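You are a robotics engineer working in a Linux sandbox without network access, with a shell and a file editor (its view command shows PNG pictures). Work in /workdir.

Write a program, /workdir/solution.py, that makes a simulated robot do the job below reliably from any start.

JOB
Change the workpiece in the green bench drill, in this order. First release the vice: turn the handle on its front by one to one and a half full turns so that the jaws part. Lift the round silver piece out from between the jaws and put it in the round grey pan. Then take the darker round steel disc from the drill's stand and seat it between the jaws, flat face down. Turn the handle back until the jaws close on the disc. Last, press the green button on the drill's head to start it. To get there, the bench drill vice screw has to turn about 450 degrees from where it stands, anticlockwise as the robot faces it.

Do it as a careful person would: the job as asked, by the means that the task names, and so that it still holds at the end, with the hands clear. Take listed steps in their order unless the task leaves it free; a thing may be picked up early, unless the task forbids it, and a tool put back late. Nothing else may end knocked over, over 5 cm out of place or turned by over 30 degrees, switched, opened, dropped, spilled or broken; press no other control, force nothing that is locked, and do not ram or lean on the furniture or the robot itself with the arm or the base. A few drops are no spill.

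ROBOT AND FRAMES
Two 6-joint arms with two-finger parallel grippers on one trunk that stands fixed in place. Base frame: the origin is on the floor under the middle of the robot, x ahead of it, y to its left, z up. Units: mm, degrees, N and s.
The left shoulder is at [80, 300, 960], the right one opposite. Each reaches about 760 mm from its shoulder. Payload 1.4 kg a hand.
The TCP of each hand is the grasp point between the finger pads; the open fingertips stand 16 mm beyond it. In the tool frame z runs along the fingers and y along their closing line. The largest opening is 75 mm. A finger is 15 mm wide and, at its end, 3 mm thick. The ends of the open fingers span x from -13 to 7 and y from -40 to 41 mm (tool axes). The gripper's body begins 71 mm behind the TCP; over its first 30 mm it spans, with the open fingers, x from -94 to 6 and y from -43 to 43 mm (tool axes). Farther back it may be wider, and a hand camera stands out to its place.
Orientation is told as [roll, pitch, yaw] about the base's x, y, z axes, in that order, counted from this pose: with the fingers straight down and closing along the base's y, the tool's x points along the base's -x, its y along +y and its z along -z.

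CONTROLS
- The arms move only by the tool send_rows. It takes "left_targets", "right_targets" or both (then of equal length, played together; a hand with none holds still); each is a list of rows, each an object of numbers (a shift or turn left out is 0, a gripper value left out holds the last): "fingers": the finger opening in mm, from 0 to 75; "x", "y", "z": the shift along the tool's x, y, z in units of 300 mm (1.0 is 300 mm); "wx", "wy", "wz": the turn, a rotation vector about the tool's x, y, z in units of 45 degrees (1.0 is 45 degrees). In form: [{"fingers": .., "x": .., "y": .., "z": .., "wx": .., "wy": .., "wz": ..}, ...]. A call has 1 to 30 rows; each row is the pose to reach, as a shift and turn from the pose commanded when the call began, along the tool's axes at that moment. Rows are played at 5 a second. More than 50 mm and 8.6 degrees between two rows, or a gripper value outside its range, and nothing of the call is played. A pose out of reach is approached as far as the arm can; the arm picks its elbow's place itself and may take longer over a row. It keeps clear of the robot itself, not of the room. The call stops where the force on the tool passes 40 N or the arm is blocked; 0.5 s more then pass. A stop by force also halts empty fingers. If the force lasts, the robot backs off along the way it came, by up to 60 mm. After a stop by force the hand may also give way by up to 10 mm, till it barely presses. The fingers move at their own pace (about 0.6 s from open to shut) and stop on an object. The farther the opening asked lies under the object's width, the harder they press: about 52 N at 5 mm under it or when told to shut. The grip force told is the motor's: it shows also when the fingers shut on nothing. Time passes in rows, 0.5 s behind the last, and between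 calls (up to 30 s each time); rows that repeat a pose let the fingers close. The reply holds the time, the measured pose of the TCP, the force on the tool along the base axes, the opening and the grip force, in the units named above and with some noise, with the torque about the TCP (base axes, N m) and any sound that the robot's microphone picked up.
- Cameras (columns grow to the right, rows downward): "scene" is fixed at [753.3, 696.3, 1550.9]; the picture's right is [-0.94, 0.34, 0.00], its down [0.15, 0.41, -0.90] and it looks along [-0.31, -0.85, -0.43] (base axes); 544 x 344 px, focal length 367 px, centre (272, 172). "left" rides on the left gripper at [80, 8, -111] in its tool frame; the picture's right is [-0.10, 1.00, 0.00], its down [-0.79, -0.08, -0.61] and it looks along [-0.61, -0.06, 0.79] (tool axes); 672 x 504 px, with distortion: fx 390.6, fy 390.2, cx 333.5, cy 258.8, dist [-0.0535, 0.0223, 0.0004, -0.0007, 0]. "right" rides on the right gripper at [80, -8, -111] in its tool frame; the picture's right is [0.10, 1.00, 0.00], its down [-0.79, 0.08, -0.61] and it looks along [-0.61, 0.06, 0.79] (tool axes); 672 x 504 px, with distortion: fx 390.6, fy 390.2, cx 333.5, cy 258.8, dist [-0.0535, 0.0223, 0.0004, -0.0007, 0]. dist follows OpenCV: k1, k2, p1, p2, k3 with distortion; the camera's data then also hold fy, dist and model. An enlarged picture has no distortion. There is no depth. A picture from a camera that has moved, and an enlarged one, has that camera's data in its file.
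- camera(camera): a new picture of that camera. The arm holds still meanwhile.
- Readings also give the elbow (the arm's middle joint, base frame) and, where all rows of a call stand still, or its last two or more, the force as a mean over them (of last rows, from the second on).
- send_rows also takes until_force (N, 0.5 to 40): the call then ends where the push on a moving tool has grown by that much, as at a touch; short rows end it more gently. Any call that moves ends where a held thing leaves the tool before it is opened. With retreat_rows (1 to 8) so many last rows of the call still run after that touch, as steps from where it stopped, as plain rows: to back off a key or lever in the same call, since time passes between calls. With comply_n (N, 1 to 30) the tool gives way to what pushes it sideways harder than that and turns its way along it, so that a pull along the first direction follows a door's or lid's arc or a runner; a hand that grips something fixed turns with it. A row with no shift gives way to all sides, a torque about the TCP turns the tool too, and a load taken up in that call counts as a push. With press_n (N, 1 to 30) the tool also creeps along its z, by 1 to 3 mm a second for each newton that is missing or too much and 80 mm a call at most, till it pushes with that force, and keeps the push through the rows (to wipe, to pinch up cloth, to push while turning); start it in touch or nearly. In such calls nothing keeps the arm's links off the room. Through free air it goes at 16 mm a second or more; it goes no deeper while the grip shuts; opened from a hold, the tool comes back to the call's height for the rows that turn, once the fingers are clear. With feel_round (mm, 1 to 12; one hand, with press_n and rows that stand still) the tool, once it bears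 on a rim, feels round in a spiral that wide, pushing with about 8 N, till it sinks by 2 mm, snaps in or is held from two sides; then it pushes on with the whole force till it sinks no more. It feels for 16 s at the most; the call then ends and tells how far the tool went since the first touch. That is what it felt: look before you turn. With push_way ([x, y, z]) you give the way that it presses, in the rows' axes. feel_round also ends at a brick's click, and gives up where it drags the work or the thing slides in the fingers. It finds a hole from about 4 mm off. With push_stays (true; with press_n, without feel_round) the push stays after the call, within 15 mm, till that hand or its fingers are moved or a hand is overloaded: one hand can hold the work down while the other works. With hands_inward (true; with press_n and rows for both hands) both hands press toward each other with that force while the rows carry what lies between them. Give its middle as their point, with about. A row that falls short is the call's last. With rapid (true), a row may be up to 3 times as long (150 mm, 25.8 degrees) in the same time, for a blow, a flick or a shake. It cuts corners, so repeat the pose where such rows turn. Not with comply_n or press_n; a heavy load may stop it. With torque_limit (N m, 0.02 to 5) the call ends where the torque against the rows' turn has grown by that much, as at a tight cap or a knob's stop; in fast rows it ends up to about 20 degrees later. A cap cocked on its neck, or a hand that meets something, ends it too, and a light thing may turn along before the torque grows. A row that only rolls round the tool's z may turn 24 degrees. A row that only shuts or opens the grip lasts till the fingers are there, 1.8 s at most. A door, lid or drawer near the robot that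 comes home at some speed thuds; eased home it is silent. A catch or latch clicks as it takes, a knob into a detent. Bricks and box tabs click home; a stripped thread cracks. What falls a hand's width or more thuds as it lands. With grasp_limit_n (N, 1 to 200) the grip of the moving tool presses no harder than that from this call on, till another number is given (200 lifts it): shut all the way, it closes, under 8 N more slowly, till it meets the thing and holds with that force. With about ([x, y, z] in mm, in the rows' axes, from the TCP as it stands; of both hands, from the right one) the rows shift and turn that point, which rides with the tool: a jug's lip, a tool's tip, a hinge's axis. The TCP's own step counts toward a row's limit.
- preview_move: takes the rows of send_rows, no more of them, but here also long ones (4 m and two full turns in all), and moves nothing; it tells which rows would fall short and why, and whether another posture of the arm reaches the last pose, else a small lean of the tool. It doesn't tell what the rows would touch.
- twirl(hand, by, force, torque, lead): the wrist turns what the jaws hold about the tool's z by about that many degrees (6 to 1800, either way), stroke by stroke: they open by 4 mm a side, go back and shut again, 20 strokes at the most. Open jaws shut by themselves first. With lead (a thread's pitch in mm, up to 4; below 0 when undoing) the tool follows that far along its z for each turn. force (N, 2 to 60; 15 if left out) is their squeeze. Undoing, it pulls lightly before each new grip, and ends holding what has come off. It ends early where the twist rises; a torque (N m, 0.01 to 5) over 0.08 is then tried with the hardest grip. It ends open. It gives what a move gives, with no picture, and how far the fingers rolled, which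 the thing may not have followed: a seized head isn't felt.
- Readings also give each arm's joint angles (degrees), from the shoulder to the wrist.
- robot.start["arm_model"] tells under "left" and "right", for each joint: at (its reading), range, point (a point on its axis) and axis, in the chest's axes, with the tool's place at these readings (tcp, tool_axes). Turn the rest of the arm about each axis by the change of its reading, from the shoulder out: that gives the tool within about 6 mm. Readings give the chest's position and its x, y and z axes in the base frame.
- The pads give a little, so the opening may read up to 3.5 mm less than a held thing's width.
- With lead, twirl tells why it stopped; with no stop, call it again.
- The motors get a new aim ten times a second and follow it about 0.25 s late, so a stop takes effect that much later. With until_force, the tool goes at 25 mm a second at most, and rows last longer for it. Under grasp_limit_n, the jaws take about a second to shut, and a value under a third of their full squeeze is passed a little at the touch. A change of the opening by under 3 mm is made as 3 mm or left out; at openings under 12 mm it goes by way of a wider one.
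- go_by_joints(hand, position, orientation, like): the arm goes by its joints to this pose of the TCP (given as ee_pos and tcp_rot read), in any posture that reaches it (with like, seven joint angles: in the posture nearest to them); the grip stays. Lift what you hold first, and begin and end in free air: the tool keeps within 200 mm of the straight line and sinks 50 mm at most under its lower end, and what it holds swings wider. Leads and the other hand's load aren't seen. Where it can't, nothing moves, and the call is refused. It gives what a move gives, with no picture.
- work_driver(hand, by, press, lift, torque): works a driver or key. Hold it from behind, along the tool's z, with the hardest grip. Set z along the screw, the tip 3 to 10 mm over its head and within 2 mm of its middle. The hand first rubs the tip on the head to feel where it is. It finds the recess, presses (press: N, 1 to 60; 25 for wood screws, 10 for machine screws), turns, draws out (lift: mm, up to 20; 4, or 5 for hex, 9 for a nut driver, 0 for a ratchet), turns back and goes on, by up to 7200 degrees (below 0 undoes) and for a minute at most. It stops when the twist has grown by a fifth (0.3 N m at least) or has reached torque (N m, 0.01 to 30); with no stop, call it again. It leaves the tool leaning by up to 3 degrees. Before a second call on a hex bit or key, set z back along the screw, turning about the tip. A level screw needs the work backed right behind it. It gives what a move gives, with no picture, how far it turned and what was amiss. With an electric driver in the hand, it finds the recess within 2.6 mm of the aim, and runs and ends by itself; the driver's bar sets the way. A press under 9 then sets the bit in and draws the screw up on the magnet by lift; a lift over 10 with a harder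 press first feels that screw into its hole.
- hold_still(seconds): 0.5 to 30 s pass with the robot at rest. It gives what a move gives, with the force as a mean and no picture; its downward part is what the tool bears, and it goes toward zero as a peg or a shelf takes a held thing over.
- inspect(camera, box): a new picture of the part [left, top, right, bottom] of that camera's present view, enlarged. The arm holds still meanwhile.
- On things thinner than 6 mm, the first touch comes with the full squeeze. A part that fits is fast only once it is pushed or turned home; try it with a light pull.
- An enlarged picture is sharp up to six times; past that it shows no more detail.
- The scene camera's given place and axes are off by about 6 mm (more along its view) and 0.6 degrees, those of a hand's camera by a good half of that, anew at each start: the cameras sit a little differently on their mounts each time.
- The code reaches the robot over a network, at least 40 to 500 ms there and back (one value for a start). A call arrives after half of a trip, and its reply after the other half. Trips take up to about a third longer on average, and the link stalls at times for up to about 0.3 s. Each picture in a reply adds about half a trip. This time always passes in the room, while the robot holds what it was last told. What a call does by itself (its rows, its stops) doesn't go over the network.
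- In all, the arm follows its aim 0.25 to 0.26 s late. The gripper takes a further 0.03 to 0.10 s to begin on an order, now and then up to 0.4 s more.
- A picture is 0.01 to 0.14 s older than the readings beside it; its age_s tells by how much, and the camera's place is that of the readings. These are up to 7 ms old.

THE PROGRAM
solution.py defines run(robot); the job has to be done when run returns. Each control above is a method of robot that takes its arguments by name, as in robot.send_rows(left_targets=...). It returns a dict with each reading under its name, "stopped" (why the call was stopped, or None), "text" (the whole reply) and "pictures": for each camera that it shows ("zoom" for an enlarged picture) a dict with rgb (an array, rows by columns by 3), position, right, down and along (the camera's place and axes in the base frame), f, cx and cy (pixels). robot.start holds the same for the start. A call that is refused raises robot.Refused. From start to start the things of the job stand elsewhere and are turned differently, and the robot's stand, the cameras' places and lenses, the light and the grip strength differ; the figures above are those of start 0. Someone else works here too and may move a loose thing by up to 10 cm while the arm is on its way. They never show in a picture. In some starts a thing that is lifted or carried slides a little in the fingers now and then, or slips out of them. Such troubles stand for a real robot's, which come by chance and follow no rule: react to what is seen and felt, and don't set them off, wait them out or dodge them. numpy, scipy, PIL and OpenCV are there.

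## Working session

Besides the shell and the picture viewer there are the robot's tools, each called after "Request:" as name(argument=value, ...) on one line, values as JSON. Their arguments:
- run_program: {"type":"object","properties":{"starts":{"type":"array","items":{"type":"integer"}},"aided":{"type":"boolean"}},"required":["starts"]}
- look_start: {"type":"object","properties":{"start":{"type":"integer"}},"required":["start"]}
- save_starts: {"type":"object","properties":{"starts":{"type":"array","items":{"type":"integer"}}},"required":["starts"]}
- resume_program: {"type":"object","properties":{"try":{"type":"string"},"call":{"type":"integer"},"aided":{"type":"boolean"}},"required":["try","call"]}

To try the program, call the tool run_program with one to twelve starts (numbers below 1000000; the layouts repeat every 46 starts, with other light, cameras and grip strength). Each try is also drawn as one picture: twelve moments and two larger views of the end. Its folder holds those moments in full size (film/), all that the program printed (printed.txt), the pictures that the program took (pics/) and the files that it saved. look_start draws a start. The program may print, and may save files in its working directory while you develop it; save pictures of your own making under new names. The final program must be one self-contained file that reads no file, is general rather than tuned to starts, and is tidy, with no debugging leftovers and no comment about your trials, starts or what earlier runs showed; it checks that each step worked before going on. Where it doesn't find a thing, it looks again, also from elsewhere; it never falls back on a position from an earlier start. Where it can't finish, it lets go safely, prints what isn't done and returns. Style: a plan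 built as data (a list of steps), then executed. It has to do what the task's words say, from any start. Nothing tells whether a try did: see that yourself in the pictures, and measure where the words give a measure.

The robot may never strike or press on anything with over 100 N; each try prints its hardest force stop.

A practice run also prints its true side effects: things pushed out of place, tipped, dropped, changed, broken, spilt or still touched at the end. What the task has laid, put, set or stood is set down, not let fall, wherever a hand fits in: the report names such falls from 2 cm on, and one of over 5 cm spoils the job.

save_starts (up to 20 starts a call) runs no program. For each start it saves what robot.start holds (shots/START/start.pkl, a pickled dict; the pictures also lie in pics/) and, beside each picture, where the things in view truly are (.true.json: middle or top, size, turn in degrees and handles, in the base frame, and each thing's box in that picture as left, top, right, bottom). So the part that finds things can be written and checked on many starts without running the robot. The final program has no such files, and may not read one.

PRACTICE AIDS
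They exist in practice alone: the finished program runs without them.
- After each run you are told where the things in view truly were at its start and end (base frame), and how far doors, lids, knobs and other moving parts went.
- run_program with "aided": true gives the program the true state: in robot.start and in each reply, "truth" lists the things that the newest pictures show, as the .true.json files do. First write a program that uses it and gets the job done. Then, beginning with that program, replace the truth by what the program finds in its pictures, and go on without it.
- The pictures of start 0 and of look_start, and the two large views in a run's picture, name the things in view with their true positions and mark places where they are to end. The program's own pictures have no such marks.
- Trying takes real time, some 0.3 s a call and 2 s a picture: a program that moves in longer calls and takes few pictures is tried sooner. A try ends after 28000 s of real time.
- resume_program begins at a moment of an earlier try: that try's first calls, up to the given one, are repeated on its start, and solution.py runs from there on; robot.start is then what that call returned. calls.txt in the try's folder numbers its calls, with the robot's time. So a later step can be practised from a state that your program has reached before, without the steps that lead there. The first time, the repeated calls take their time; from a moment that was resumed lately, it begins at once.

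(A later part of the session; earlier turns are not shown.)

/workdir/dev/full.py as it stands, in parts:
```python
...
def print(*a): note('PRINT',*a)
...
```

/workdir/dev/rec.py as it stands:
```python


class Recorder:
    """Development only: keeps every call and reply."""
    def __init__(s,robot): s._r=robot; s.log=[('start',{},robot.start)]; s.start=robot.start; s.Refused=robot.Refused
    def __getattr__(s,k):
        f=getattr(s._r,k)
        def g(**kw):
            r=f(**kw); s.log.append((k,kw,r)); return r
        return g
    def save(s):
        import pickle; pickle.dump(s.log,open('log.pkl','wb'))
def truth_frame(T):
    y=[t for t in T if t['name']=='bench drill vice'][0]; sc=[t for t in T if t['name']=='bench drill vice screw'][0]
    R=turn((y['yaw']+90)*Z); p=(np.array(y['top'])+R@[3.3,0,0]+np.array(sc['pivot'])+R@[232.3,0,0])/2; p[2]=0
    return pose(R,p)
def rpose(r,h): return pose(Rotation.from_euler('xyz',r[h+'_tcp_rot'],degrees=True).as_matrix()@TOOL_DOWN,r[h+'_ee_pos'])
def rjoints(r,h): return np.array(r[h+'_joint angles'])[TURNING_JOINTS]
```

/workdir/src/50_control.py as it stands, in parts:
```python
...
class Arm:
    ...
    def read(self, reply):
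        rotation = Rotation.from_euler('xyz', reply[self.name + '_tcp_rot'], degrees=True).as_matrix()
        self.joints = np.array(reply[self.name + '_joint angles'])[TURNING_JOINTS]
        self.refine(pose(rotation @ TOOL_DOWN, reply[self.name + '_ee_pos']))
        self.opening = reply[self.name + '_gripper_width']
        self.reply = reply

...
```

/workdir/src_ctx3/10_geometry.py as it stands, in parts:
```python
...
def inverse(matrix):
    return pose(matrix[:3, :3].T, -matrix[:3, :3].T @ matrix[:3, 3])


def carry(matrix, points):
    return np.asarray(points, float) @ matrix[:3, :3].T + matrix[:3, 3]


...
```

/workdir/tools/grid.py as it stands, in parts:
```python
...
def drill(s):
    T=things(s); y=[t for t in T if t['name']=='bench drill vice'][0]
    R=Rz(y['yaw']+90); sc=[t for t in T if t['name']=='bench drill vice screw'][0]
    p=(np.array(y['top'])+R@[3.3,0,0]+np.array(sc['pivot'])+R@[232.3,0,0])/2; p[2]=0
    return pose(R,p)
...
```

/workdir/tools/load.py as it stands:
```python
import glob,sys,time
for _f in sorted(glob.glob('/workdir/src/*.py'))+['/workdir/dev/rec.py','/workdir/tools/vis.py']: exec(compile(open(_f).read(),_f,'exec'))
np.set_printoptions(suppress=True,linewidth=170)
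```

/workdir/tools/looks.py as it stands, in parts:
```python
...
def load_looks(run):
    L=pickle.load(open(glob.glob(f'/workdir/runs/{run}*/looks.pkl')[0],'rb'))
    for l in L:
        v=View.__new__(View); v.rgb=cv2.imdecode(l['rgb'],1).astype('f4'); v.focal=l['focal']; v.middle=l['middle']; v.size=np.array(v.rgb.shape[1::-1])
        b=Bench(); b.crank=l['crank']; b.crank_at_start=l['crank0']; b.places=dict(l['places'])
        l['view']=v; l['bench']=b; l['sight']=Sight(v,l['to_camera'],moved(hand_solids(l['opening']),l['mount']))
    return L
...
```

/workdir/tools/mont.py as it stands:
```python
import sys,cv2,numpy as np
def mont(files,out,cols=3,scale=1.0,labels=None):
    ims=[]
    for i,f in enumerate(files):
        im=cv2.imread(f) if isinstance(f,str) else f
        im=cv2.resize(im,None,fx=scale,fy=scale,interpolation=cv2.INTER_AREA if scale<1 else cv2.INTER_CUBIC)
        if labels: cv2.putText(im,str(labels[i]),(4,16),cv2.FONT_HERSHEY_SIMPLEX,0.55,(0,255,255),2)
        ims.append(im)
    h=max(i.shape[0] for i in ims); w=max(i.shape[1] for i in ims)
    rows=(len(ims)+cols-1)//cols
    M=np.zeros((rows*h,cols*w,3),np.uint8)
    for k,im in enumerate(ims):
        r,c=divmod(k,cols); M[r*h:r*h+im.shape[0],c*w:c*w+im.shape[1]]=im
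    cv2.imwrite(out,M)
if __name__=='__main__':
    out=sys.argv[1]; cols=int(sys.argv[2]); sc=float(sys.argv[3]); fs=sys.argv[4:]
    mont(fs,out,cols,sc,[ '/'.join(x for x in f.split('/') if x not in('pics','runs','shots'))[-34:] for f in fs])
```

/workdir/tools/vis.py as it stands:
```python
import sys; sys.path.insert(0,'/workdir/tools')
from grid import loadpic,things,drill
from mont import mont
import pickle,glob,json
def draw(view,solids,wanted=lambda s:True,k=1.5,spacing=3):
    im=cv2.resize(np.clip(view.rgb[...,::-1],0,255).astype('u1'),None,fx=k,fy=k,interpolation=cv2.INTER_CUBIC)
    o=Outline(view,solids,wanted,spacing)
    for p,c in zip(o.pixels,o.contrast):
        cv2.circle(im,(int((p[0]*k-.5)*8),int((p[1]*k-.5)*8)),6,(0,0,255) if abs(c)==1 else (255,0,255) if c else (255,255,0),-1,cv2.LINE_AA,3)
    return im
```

```bash
cd /workdir && cut -c1-250 runs/017_start19/trace.txt | awk -F'[][]' '$2>=100 && $2<=116' | grep -v "stops so far" | head -40; echo; cut -c1-230 runs/017_start8/trace.txt | awk -F'[][]' '$2>=164 && $2<=194' | grep -v "stops so far\|choose"
```

```text
[100]   follow 7 miss [-1.2  1.4 -4.3] dq [-0.1 -0.3  1.5 -1.  -0.1 -0. ] F [-2.8  1.5 -2.1] 38.7 (array([-181.1,    5.7,  961. ]), 1) believed [-183.8    2.8  961.4]
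[101] look#20 left sup 0.4 280 nudge [-2.4  0.4 -0.2 -0.2 -0.2 -0.1] tool [-184.6    6.1 1000.9]
[101] in hand 0.58 76 [-1.6  0.1  0.9 -0.  -0.4  0. ]
[101] choose left [-219.1  -72.9  774. ] tuple
[102]    TEXT ['heard: thud, thud', 'stopped in row 4 (left hand): the held thing left the tool; the commanded pose is now the measured one'] stopped in row 4 (left hand): the held thing left the tool; the commanded pose is now the measured one
[102] PRINT setback: the left arm was stopped: stopped in row 4 (left hand): the held thing left the tool; the commanded pose is now the measured one
[103]    TEXT ['heard: thud, thud, thud'] None
[104]   follow 13 miss [-7.3 -0.8 -1.1] dq [0.2 0.4 0.1 1.5 1.  0. ] F [ 4.5  0.8 -0.3]
[105] search silver piece [(0.19, [-11.4, -1.7, 910.0]), (0.17, [160.3, -191.5, 770.0])] true (array([-902.7, 1257.4,   -8. ]), 90)
[105] search silver piece [(0.19, [-11.4, -1.7, 910.0])] true (array([-902.7, 1257.4,   -8. ]), 90)
[105] search silver piece [(0.16, [157.6, -192.8, 770.0])] true (array([-902.7, 1257.4,   -8. ]), 90)
[105] choose right [39.5 21.  94.5 35.9 90.   2.3]
[106]   follow 10 miss [-3.7 -0.4 -2.9] dq [ 0.4 -0.2  0.8 -0.5  0.1  0.3] F [ 1.1 -0.5 -2.3]
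[107] look#21 right sup 0.32 282 nudge [ 1.5  0.3  0.6 -0.2  0.3  0.1] tool [-368.  -121.2  923.2]
[107] search silver piece [(0.16, [-120.0, 174.1, 770.0]), (0.09, [-389.1, 74.0, 770.0])] true (array([-902.7, 1257.4,   -8. ]), 90)
[107] search silver piece [(0.16, [-120.0, 174.1, 770.0])] true (array([-902.7, 1257.4,   -8. ]), 90)
[107] choose left [  2.9  24.7  89.9  39.7  72.3 -36.5]
[108]   follow 10 miss [4.5 0.3 3.5] dq [-0.  -0.2 -0.6 -0.2  0.4  0.1] F [1.2 1.5 1. ]
[109]   follow 9 miss [-2.  -0.1 -1.8] dq [ 0.2  0.3 -0.2  0.7  0.6 -0.2] F [ 2.2  1.1 -1.3]
[110] look#22 left sup 0.37 99 nudge [-0.5 -0.3  0.8 -0.  -0.2  0. ] tool [-357.6  172.1  918.7]
[110] search silver piece [(0.18, [-62.8, -209.8, 770.0]), (0.09, [-204.5, -265.5, 770.0])] true (array([-902.7, 1257.4,   -8. ]), 90)
[110] search silver piece [(0.01, [-54.1, -212.3, 770.0]), (-0.01, [-68.0, -203.2, 770.0])] true (array([-902.7, 1257.4,   -8. ]), 90)
[110] search silver piece [(0.14, [-66.2, -213.4, 770.0]), (0.08, [-58.0, -208.4, 770.0])] true (array([-902.7, 1257.4,   -8. ]), 90)
[110] choose left [ 39.7  46.   45.8  73.   84.5 -23.2]
[111]   follow 9 miss [-3.8 -1.4 -4.4] dq [ 0.1 -0.1  1.2 -0.2 -0.6  0.3] F [-5.6  1.9 -3.6]
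[112] look#23 left sup 0.33 141 nudge [ 1.5 -0.9 -0.7  0.2  0.1 -0.2] tool [-342.4  -97.7  947.5]
[112] search silver piece [(0.16, [0.8, -240.1, 770.0]), (0.16, [-221.0, -323.3, 770.0])] true (array([-902.7, 1257.4,   -8. ]), 90)
[112] search silver piece [(0.14, [0.6, -250.0, 770.0]), (-0.18, [-1.4, -234.7, 770.0])] true (array([-902.7, 1257.4,   -8. ]), 90)
[112] search silver piece [(0.0, [2.4, -233.4, 770.0]), (-0.03, [-4.7, -245.5, 770.0])] true (array([-902.7, 1257.4,   -8. ]), 90)
[112] search silver piece [(0.16, [2.8, -238.5, 770.0]), (0.14, [-7.1, -243.8, 770.0])] true (array([-902.7, 1257.4,   -8. ]), 90)
[112] search silver piece [(0.07, [-216.1, -327.6, 770.0])] true (array([-902.7, 1257.4,   -8. ]), 90)
[112] search silver piece [(-0.01, [-225.0, -320.4, 770.0])] true (array([-902.7, 1257.4,   -8. ]), 90)
[112] search silver piece [(0.16, [-221.0, -323.3, 770.0])] true (array([-902.7, 1257.4,   -8. ]), 90)
[112] choose right [ 15.3  39.3  49.8  49.9  73.  -15.3]
[113]   follow 11 miss [-3.6 -0.  -1.3] dq [ 0.2 -0.2  0.7 -0.   0.8  0.1] F [4.2 1.9 0.7]
[114]   follow 10 miss [1.5 0.8 1.1] dq [-0.  -0.2  0.4 -0.8 -0.   0. ] F [-8.5 -6.8 -4.5]
[115] look#24 right sup 0.37 702 nudge [-0.8  0.2  0.   0.2  0.3 -0.1] tool [-152.4 -149.5 1025.9]
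[115] search silver piece [(0.23, [-295.3, 107.1, 770.0]), (0.23, [-300.6, 104.9, 770.0])] true (array([-902.7, 1257.4,   -8. ]), 90)
[115] search silver piece [(-0.0, [-301.3, 111.4, 770.0]), (-0.0, [-292.4, 102.2, 770.0])] true (array([-902.7, 1257.4,   -8. ]), 90)
[115] search silver piece [(-0.13, [-296.1, 107.3, 770.0])] true (array([-902.7, 1257.4,   -8. ]), 90)

[164]   follow 8 miss [ 1.5 -0.9  0.3] dq [ 0.   0.2 -0.4  0.1  0.2 -0.1] F [-0.9  0.6  0.6]
[165] look#39 left sup 0.38 366 nudge [ 0.9 -1.4  0.5  0.1  0.1  0.4] tool [-144.2   74.9  963.5]
[165] settle True [0.3 0.1 1.2]
[166]   follow 7 miss [-0.4  1.1 -0.7] dq [-0.1 -0.1  0.2 -0.1 -0.3  0. ] F [-3.3  4.2  0.5]
[167] look#40 left sup 0.55 219 nudge [-1.2 -0.2  1.  -0.   0.  -0.1] tool [-144.     7.7  956.4]
[167] settle True [ 0.5  1.9 -0.8]
[168]   follow 2 miss [ 0.9 -0.3  1.6] dq [-0.  -0.  -0.2  0.1 -0.1 -0.2] F [ 2.9 -2.3  1.7]
[168] settle True [ 0.9 -0.3  1.6]
[169] fingers 0.0 -> 39.0 tool [-143.7    5.2  947.2] F [0.7 1.1 1.3]
[170]   follow 3 miss [ 0.3 -0.3 -5.1] dq [ 0.1  0.4 -0.2  0.6  0.5  0.1] F [-0.4  1.2 -5.8] 39.0 (array([-144.7,    0.4,  929. ]), 1) believed [-144.5    1.7  932.8]
[171]   follow 1 miss [-0.3 -0.   0.2] dq [ 0.  -0.  -0.1  0.1  0.   0.2] F [ 1.9 -1.8 -5.4] 39.0 (array([-145.1,   -0.5,  934. ]), 1) believed [-144.9    1.6  937. ]
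[171] settle True [-0.1 -0.3 -0.9]
[172]   follow 7 miss [ 0.2 -0.2  0.8] dq [-0.1  0.2 -0.  -0.7 -0.4  0.3] F [ 3.6 -4.1 -2.9] 39.0 (array([-146.5,   67.4,  942. ]), 0) believed [-144.4   70.4  944. ]
[173] look#41 left sup 0.36 367 nudge [ 1.3  1.6  0.3 -0.1  0.   0.4] tool [-145.6   74.2  961.2]
[173] in hand 0.32 70 [ 2.6  0.2  0.6 -0.   2.7 -0. ]
[174]   follow 16 miss [-0.7 -0.6  4.2] dq [ 0.1 -0.5  0.2 -0.2  0.1 -0.1] F [-10.6   5.9  -1.2] 39.0 (array([ -2.9,  67.8, 952. ]), 3) believed [ -4.3  68.7 950.2]
[175] look#42 left sup 0.39 490 nudge [-3.2  0.6  0.3  0.3  0.3 -0.2] tool [ -2.2  74.1 972.1]
[175] in hand 0.29 69 [-0.9 -0.1  0.4  0.  -1.6 -0.1]
[175] settle True [ 1.7 -0.1  5.2]
[176]   follow 7 miss [-1.   0.5  0.5] dq [-0.1 -0.4  1.  -1.2 -0.4  0. ] F [-9.6  6.7 -1.2] 39.0 (array([-10.4,  -0.4, 942. ]), 1) believed [ -4.4   0.3 942.6]
[177] look#43 left sup 0.24 499 nudge [ 4.5  1.8 -1.4 -0.1  0.   0.4] tool [ -4.6   4.9 963.8]
[177] in hand 0.35 67 [-1.2 -0.   0.8  0.  -3.2 -0.2]
[178]   follow 3 miss [0.2 0.  0.1] dq [-0.  -0.   0.1 -0.3 -0.1 -0. ] F [-3.1  2.3 -2.9] 39.0 (array([-11.3,   0. , 934. ]), 2) believed [ -3.3  -0.  938.2]
[178] settle True [0.2 0.  0.1]
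[179]   follow 6 miss [ 2.2 -2.5 14.5] dq [ 0.  -0.6 -0.6 -1.3 -0.2 -0. ] F [ 8.  -6.   2.2] 39.0 (array([ -8.5,  -3.5, 930. ]), 2) believed [ -0.4  -3.1 932.2]
[180]   follow 2 miss [ 1.8 -2.9 17.7] dq [ 0.  -0.8 -0.5 -1.4 -0.3  0.1] F [-1.3  1.3  4. ] 39.0 (array([ -8.5,  -3.5, 930. ]), 2) believed [ -0.8  -3.5 930.4]
[180] PRINT setback: the steel disc does not go down
[182]   follow 11 miss [ 0.7 -0.4 -4.8] dq [ 0.1  0.4  0.  -0.   0.4 -0.1] F [ 7.2 -5.1 -2.8] 39.0 (array([ -6.4,  65. , 942. ]), 1) believed [ -3.1  67.4 942.3]
[183] look#44 left sup 0.39 511 nudge [ 1.4  2.5 -1.2  0.   0.3  0.4] tool [ -5.1  71.9 960.4]
[183] in hand 0.32 67 [ 0.2 -0.  -0.3  0.  -0.1 -0.1]
[184]   follow 22 miss [-1.3 -0.6 -0. ] dq [ 0.1 -0.1 -0.1  0.5 -0.   0.2] F [-2.9  4.7  0. ] 39.0 (array([-52.4,  46.7, 948. ]), 2) believed [-53.6  47.6 945.9]
[185] look#45 left sup 0.39 497 nudge [ 1.1 -2.8  2.   0.  -0.5  0.1] tool [-58.9  53.8 968.5]
[185] in hand 0.35 67 [-0.4  0.   0.4 -0.1  0.3  0.2]
[185] settle True [-2.7  1.6  2.4]
[186]   follow 8 miss [-0.4 -0.2  0.6] dq [ 0.1 -0.1  0.   0.   0.3 -0.1] F [ 0.2 -0.5 -1.9] 39.0 (array([ -4. ,  -5.6, 942. ]), 2) believed [ -3.9  -0.2 942.6]
[187] look#46 left sup 0.32 594 nudge [ 3.5  0.4 -0.1 -0.1  0.2  0.4] tool [-10.6   0.8 961.4]
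[187] in hand 0.18 67 [ 0.2  0.1 -0.1 -0.  -0.1  0.1]
[188]   follow 2 miss [0.6 0.  1.2] dq [ 0.   0.  -0.3  0.3  0.2 -0.2] F [ 0.4 -1.5 -0.6] 39.0 (array([ -0.1,  -1.9, 940. ]), 2) believed [ -2.9   0.1 939.2]
[188] settle True [0.6 0.  1.2]
[189]   follow 6 miss [-0.5  0.4 -0.8] dq [ 0.  -0.1  0.3 -0.1  0.   0. ] F [-0.9  0.6  1.3] 39.0 (array([ -1. ,  -1.5, 918. ]), 2) believed [ -3.4   0.5 916.8]
[190]   follow 2 miss [-1.2  0.7  0.3] dq [-0.  -0.3  0.9 -0.8 -0.1  0.2] F [-2.9  1.4  1.6] 39.0 (array([ -1. ,  -1.5, 916. ]), 2) believed [ -4.1   0.7 913. ]
[191] fingers 58.0 -> 56.0 tool [-13.1   0.1 934.1] F [-3.6  4.9  3.9]
[192]   follow 10 miss [-1.  -0.9 -3.6] dq [-0.1  0.3  0.4 -0.9 -0.5  0.6] F [ 3.5 -3.6  1.1]
[193]   follow 9 miss [1.4 0.1 0. ] dq [-0.1 -0.2  0.5 -0.6  0.  -0.3] F [-9.9  7.9 -4.5]
[194] look#47 left sup 0.4 652 nudge [-2.  -0.4 -0.4  0.3 -0.3 -0.6] tool [ -71.4  110.7 1022.9]
[194] search steel disc [(0.61, [-2.5, 0.3, 910.0]), (0.2, [0.7, 6.5, 910.0])] true (array([ -1.9,  -1.1, 910. ]), 0)
[194] PRINT done: seat the steel disc between the jaws
```

View /workdir/runs/017_start19/film.png

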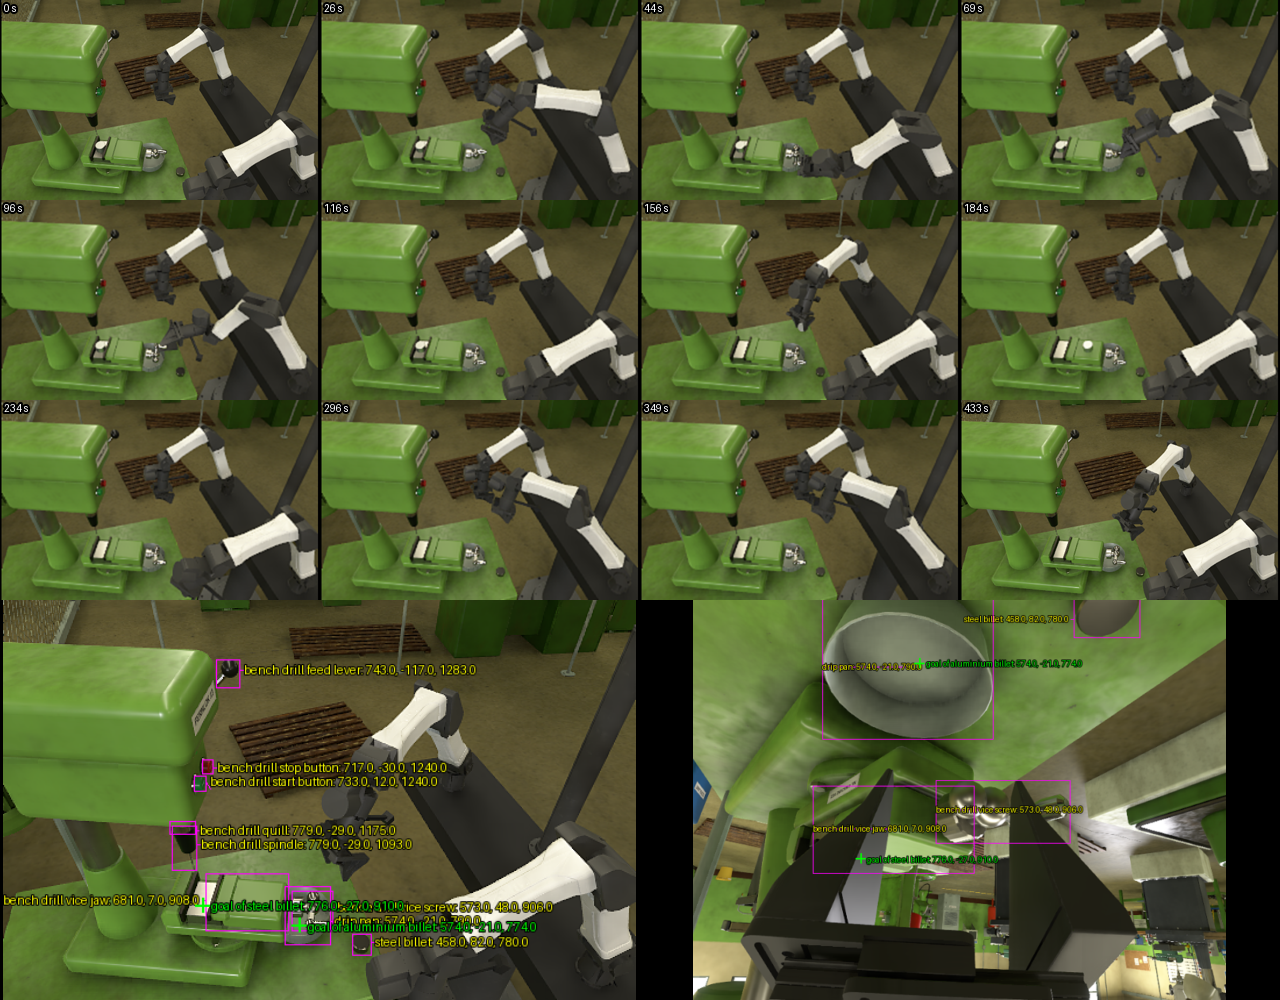

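```bash
cd /workdir && python - <<'E'
exec(open('/workdir/tools/load.py').read())
import pickle
L=pickle.load(open('runs/017_start19/log.pkl','rb'))
D=drill(19)
for n in (98,99,100,102,103):
    k,kw,r=L[n-1]; T=inverse(D)@rpose(r,'left')
    print(n,k,r['t'],T[:3,3].round(1),T[:3,2].round(2),r['left_gripper_width'],r['left_grip_force'],[ (t['name'][:5],carry(inverse(D),t['centre']).round(),t['tilt']) for t in r['truth'] if t['name']=='aluminium billet'])
k,kw,r=L[101]; T0=inverse(D)@rpose(L[99][2],'left')
for row in kw['left_targets'][:8]: print(carry(T0,300*np.array([row[c] for c in 'xyz'])).round(), np.round([45*row[c] for c in('wx','wy','wz')]))
print(r['text'][-700:])
E
python tools/looks.py 017_start19 11 15 19 20 -t
```

```text
98 send_rows 209.1 [-120.     3.5  972.2] [ 0.85 -0.   -0.53] 38.7 54.7 [('alumi', array([-119.,    4.,  943.]), 0)]
99 send_rows 210.2 [-122.5    4.7  978.5] [ 0.83  0.01 -0.55] 38.7 55.0 [('alumi', array([-122.,    5.,  949.]), 2)]
100 send_rows 212.4 [-181.1    5.5 1005.3] [ 0.83  0.   -0.55] 38.7 54.9 [('alumi', array([-181.,    6.,  976.]), 1)]
102 send_rows 216.2 [-181.1  -26.  1030.2] [ 0.85  0.12 -0.51] 0.0 40.6 [('alumi', array([-261.,  342.,  261.]), 82)]
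103 send_rows 217.1 [-181.2  -25.9 1030.1] [ 0.85  0.12 -0.51] 0.0 41.1 [('alumi', array([-621.,  572.,   27.]), 138)]
[-181.   -3. 1001.] [-2.  1. -4.]
[-181.  -12. 1001.] [-4.  1. -7.]
[-182.  -21. 1006.] [ -6.   0. -11.]
[-182.  -31. 1010.] [ -8.  -1. -14.]
[-183.  -40. 1015.] [-10.  -2. -17.]
[-184.  -49. 1021.] [-12.  -3. -21.]
[-185.  -57. 1027.] [-14.  -4. -24.]
[-187.  -66. 1033.] [-16.  -6. -28.]
width: 0.0
left_grip_force: 40.6
left_joint angles: [31.8, 38.0, 0.0, 60.4, 23.5, 107.2, 16.1]
left_elbow: [215.1, 204.0, 1168.1]
right_ee_pos: [392.1, -299.9, 879.8]
right_tcp_rot: [-0.4, 1.1, 0.9]
right_contact_force: [-0.5, 0.5, 0.3]
right_torque: [-0.02, -0.03, 0.01]
right_gripper_width: 57.9
right_grip_force: 0.1
right_joint angles: [0.3, 27.2, 0.0, 94.1, 59.9, 90.4, -0.6]
right_elbow: [201.0, -299.0, 1195.2]
left joints allow a turn about the tool's z of: [130.0, -100.0]
chest position: [0.1, 0.2, 960.1]
chest axes: [[1.0, 0.0, 0.0], [0.0, 1.0, 0.0], [0.0, 0.0, 1.0]]
heard: thud, thud
stopped in row 4 (left hand): the held thing left the tool; the commanded pose is now the measured one
```

View /workdir/v/a.png

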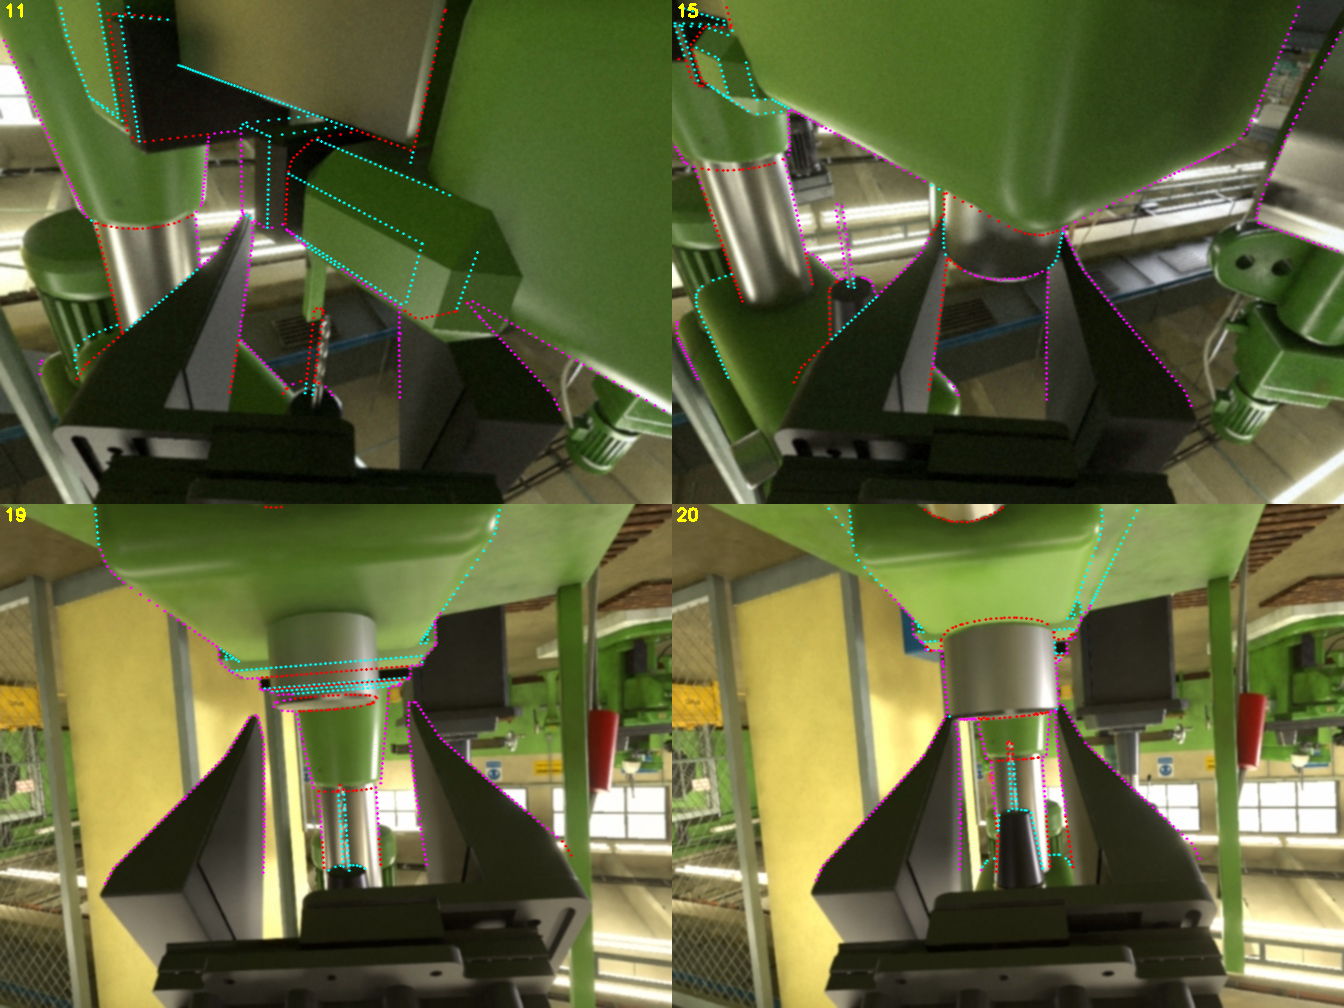

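```bash
cd /workdir; python tools/looks.py 017_start8 42 43 45 46 && cp v/a.png v/b.png; grep "look#" runs/017_start8/trace.txt | tail -n 6 | cut -c1-150;  cut -c1-170 runs/017_start8/trace.txt | awk -F'[][]' '$2>=278 && $2<=299' | grep -v "stops so far\|choose\|look#"
```

```text
[274] look#57 right sup 0.37 253 nudge [ 0.4  0.  -0.4 -0.  -0.2 -0. ] tool [-313.3    3.3  912.7]
[277] look#58 right sup 0.62 214 nudge [ 0.6 -0.9 -1.1  0.2 -0.   0.1] tool [-138.6   21.8 1234.9]
[279] look#59 right sup 0.54 219 nudge [-3.  -1.1  0.5 -0.2 -0.2 -0.2] tool [ -91.1   27.2 1236.6]
[288] look#60 right sup 0.58 250 nudge [ 1.4  0.2  1.4 -0.2  0.   0. ] tool [-138.6   23.2 1232.6]
[290] look#61 right sup 0.56 273 nudge [ 0.  -0.5  0.  -0.1  0.   0.1] tool [ -91.9   21.6 1237.3]
[299] look#62 right sup 0.61 247 nudge [ 1.7 -0.7 -1.3  0.2  0.1  0.1] tool [-138.8   18.  1236.6]
[278]   follow 5 miss [-0.1  1.2  2.2] dq [ 0.2  0.  -0.4  0.2  0.3 -0.1] F [-8. -1. -4.]
[280]   follow 1 miss [ 1.2 -0.5 -1.7] dq [-0.   0.3 -0.2  0.   0.  -0. ] F [-6.6 -0.5 -2.4]
[280] settle True [-0.4  0.4 -1.6]
[281]   follow 2 miss [-0.8 -0.2  2.4] dq [-0.1 -0.1  0.2 -0.5 -0.2  0. ] F [-6.9 -0.1 -1.7]
[282]   follow 1 miss [-1.6 -0.   2. ] dq [ 0.  -0.3  0.5 -0.5  0.  -0. ] F [-9.5 -0.8 -2.5]
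[283]    TEXT ['heard: click'] None
[283]   follow 1 miss [-2.2 -0.2  2.1] dq [-0.  -0.5  0.6 -0.2 -0.  -0. ] F [-10.8  -0.   -3.5]
[284] PRINT setback: the right arm was stopped: stopped in row 1 (right hand): the force on the tool passed its limit at 40 N (the readings are from after the stop); the 
[286]   follow 7 miss [ 2.8 -0.4 -4.5] dq [-0.1  0.6 -0.2 -0.  -0.1 -0. ] F [7.1 0.2 2.5]
[287]   follow 8 miss [ 0.9  1.1 -3.4] dq [ 0.1  0.2  0.2 -0.1 -0.1 -0.1] F [ 2.3  0.9 -1.2]
[288] settle True [ 0.2  1.1 -5.3]
[289]   follow 5 miss [-0.6 -0.6 -0.8] dq [-0.1 -0.2  0.5 -0.3 -0.2  0.2] F [-7.  -0.1 -2.7]
[291]   follow 1 miss [0.9 0.  2. ] dq [-0.1  0.4 -1.1  0.7 -0.2  0.1] F [-8.3 -0.9 -3.9]
[291] settle True [-0.9 -0.1  1.7]
[292]   follow 2 miss [-0.  -0.2 -0.4] dq [-0.  -0.1  0.4 -0.5  0.1  0.1] F [-9.8 -0.5 -5.3]
[293]   follow 1 miss [-0.9 -0.1 -0.4] dq [ 0.  -0.3  0.6 -0.3  0.1 -0. ] F [-9.4  0.1 -3.6]
[294]   follow 1 miss [-1.7 -0.3 -0.1] dq [-0.  -0.4  0.2  0.8  0.1  0. ] F [-13.1   0.2  -4.3]
[295]   follow 1 miss [-2.9 -0.3 -0.3] dq [-0.  -0.7  0.4  1.2  0.  -0. ] F [-14.6  -1.5  -5. ]
[296]   follow 1 miss [-5.5 -0.  -0.2] dq [-0.1 -1.3  0.7  2.2 -0.3 -0. ] F [-18.   -1.5  -5.2]
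[297]   follow 1 miss [-8.2  0.4  0. ] dq [-0.1 -1.9  1.   3.1 -0.8 -0.1] F [-20.7  -1.5  -5.4]
[298]   follow 8 miss [ 0.1 -1.8 -1.5] dq [-0.2 -0.   0.5 -0.6 -0.2  0.1] F [ 7.7 -0.5  2.9]
[299] PRINT done: start the drill
```

View /workdir/v/b.png

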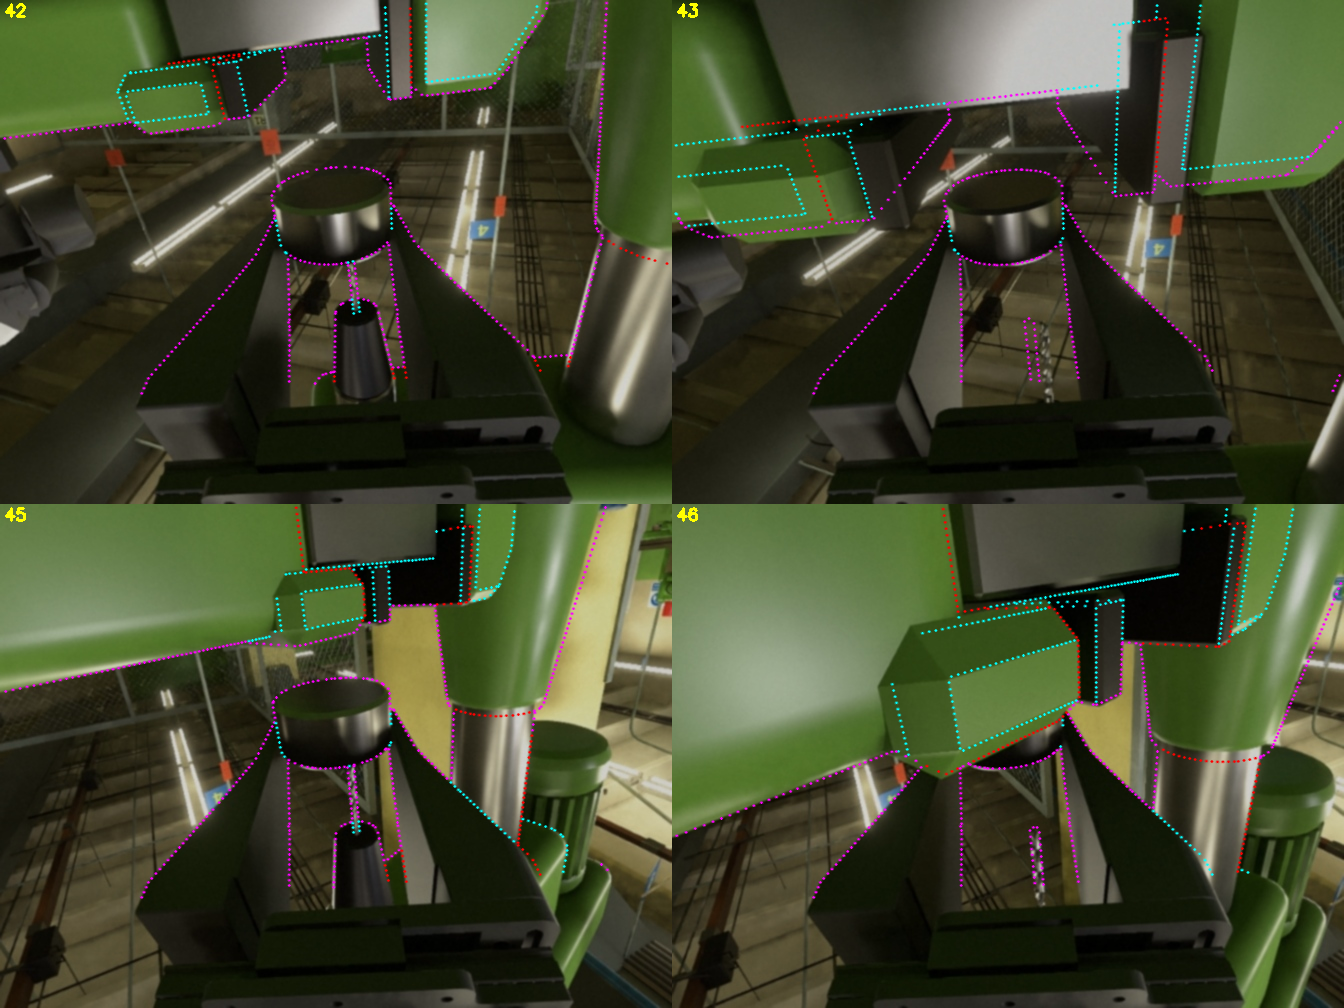

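```bash
cd /workdir && grep -h "look#" runs/017_start0/trace.txt | awk '$NF+0>940' | cut -c1-120 | grep -E "tool \[ *-?[0-9]?[0-9]\.[0-9] " ; cat tools/vis.py | head -40; python - <<'E'
exec(open('/workdir/tools/looks.py').read().split("if __name__")[0])
A=load_looks('017_start8'); B=load_looks('017_start19')
def crop(l,box,k=2):
    im=l['view'].rgb.clip(0,255)[box[1]:box[3],box[0]:box[2]]; im=(255*(im/255)**.6).astype('u1')[::-1,::-1,::-1]
    return cv2.resize(np.ascontiguousarray(im),None,fx=k,fy=k,interpolation=cv2.INTER_CUBIC)
mont([crop(A[43],(0,0,672,260)),crop(A[46],(0,0,672,290)),crop(B[11],(0,0,672,350))],'/workdir/v/a.png',1,1,[43,46,11])
E
```

```text
[59] look#10 right sup 0.37 486 nudge [-2.6  0.2 -1.3 -0.4 -0.2 -0.1] tool [-55.8 -49.  970.1]
[61] look#11 right sup 0.29 534 nudge [3.9 1.  1.3 0.1 0.  0.1] tool [ -5.4  -7.7 973.1]
[69] look#12 right sup 0.37 499 nudge [-3.2  0.1 -0.6 -0.1 -0.1 -0. ] tool [-58.2 -50.1 973.6]
[145] look#34 right sup 0.29 629 nudge [ 2.6 -0.2  1.4 -0.3  0.3  0.1] tool [ -2.9  -9.9 964.3]
[237] look#47 left sup 0.46 285 nudge [ 0.4 -0.9 -0.1 -0.1 -0.2  0. ] tool [ -91.3   24.7 1238.2]
[250] look#49 left sup 0.47 287 nudge [ 1.3 -0.2  0.9 -0.1 -0.   0.1] tool [ -92.6   21.8 1238.6]
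[263] look#51 left sup 0.34 270 nudge [-0.3  0.4  0.6 -0.1 -0.  -0. ] tool [ -89.2   23.1 1231.2]
[276] look#53 left sup 0.46 287 nudge [ 2.3  0.2  1.7 -0.2  0.   0.2] tool [ -93.6   19.9 1239.7]
[290] look#55 left sup 0.46 285 nudge [ 2.1  0.4  1.6 -0.2  0.1  0.2] tool [ -92.4   19.2 1236.9]
[309] look#57 right sup 0.55 301 nudge [-1.7 -0.3  1.7 -0.2 -0.  -0. ] tool [ -92.8   20.8 1238.7]
import sys; sys.path.insert(0,'/workdir/tools')
from grid import loadpic,things,drill
from mont import mont
import pickle,glob,json
def draw(view,solids,wanted=lambda s:True,k=1.5,spacing=3):
    im=cv2.resize(np.clip(view.rgb[...,::-1],0,255).astype('u1'),None,fx=k,fy=k,interpolation=cv2.INTER_CUBIC)
    o=Outline(view,solids,wanted,spacing)
    for p,c in zip(o.pixels,o.contrast):
        cv2.circle(im,(int((p[0]*k-.5)*8),int((p[1]*k-.5)*8)),6,(0,0,255) if abs(c)==1 else (255,0,255) if c else (255,255,0),-1,cv2.LINE_AA,3)
    return im
```

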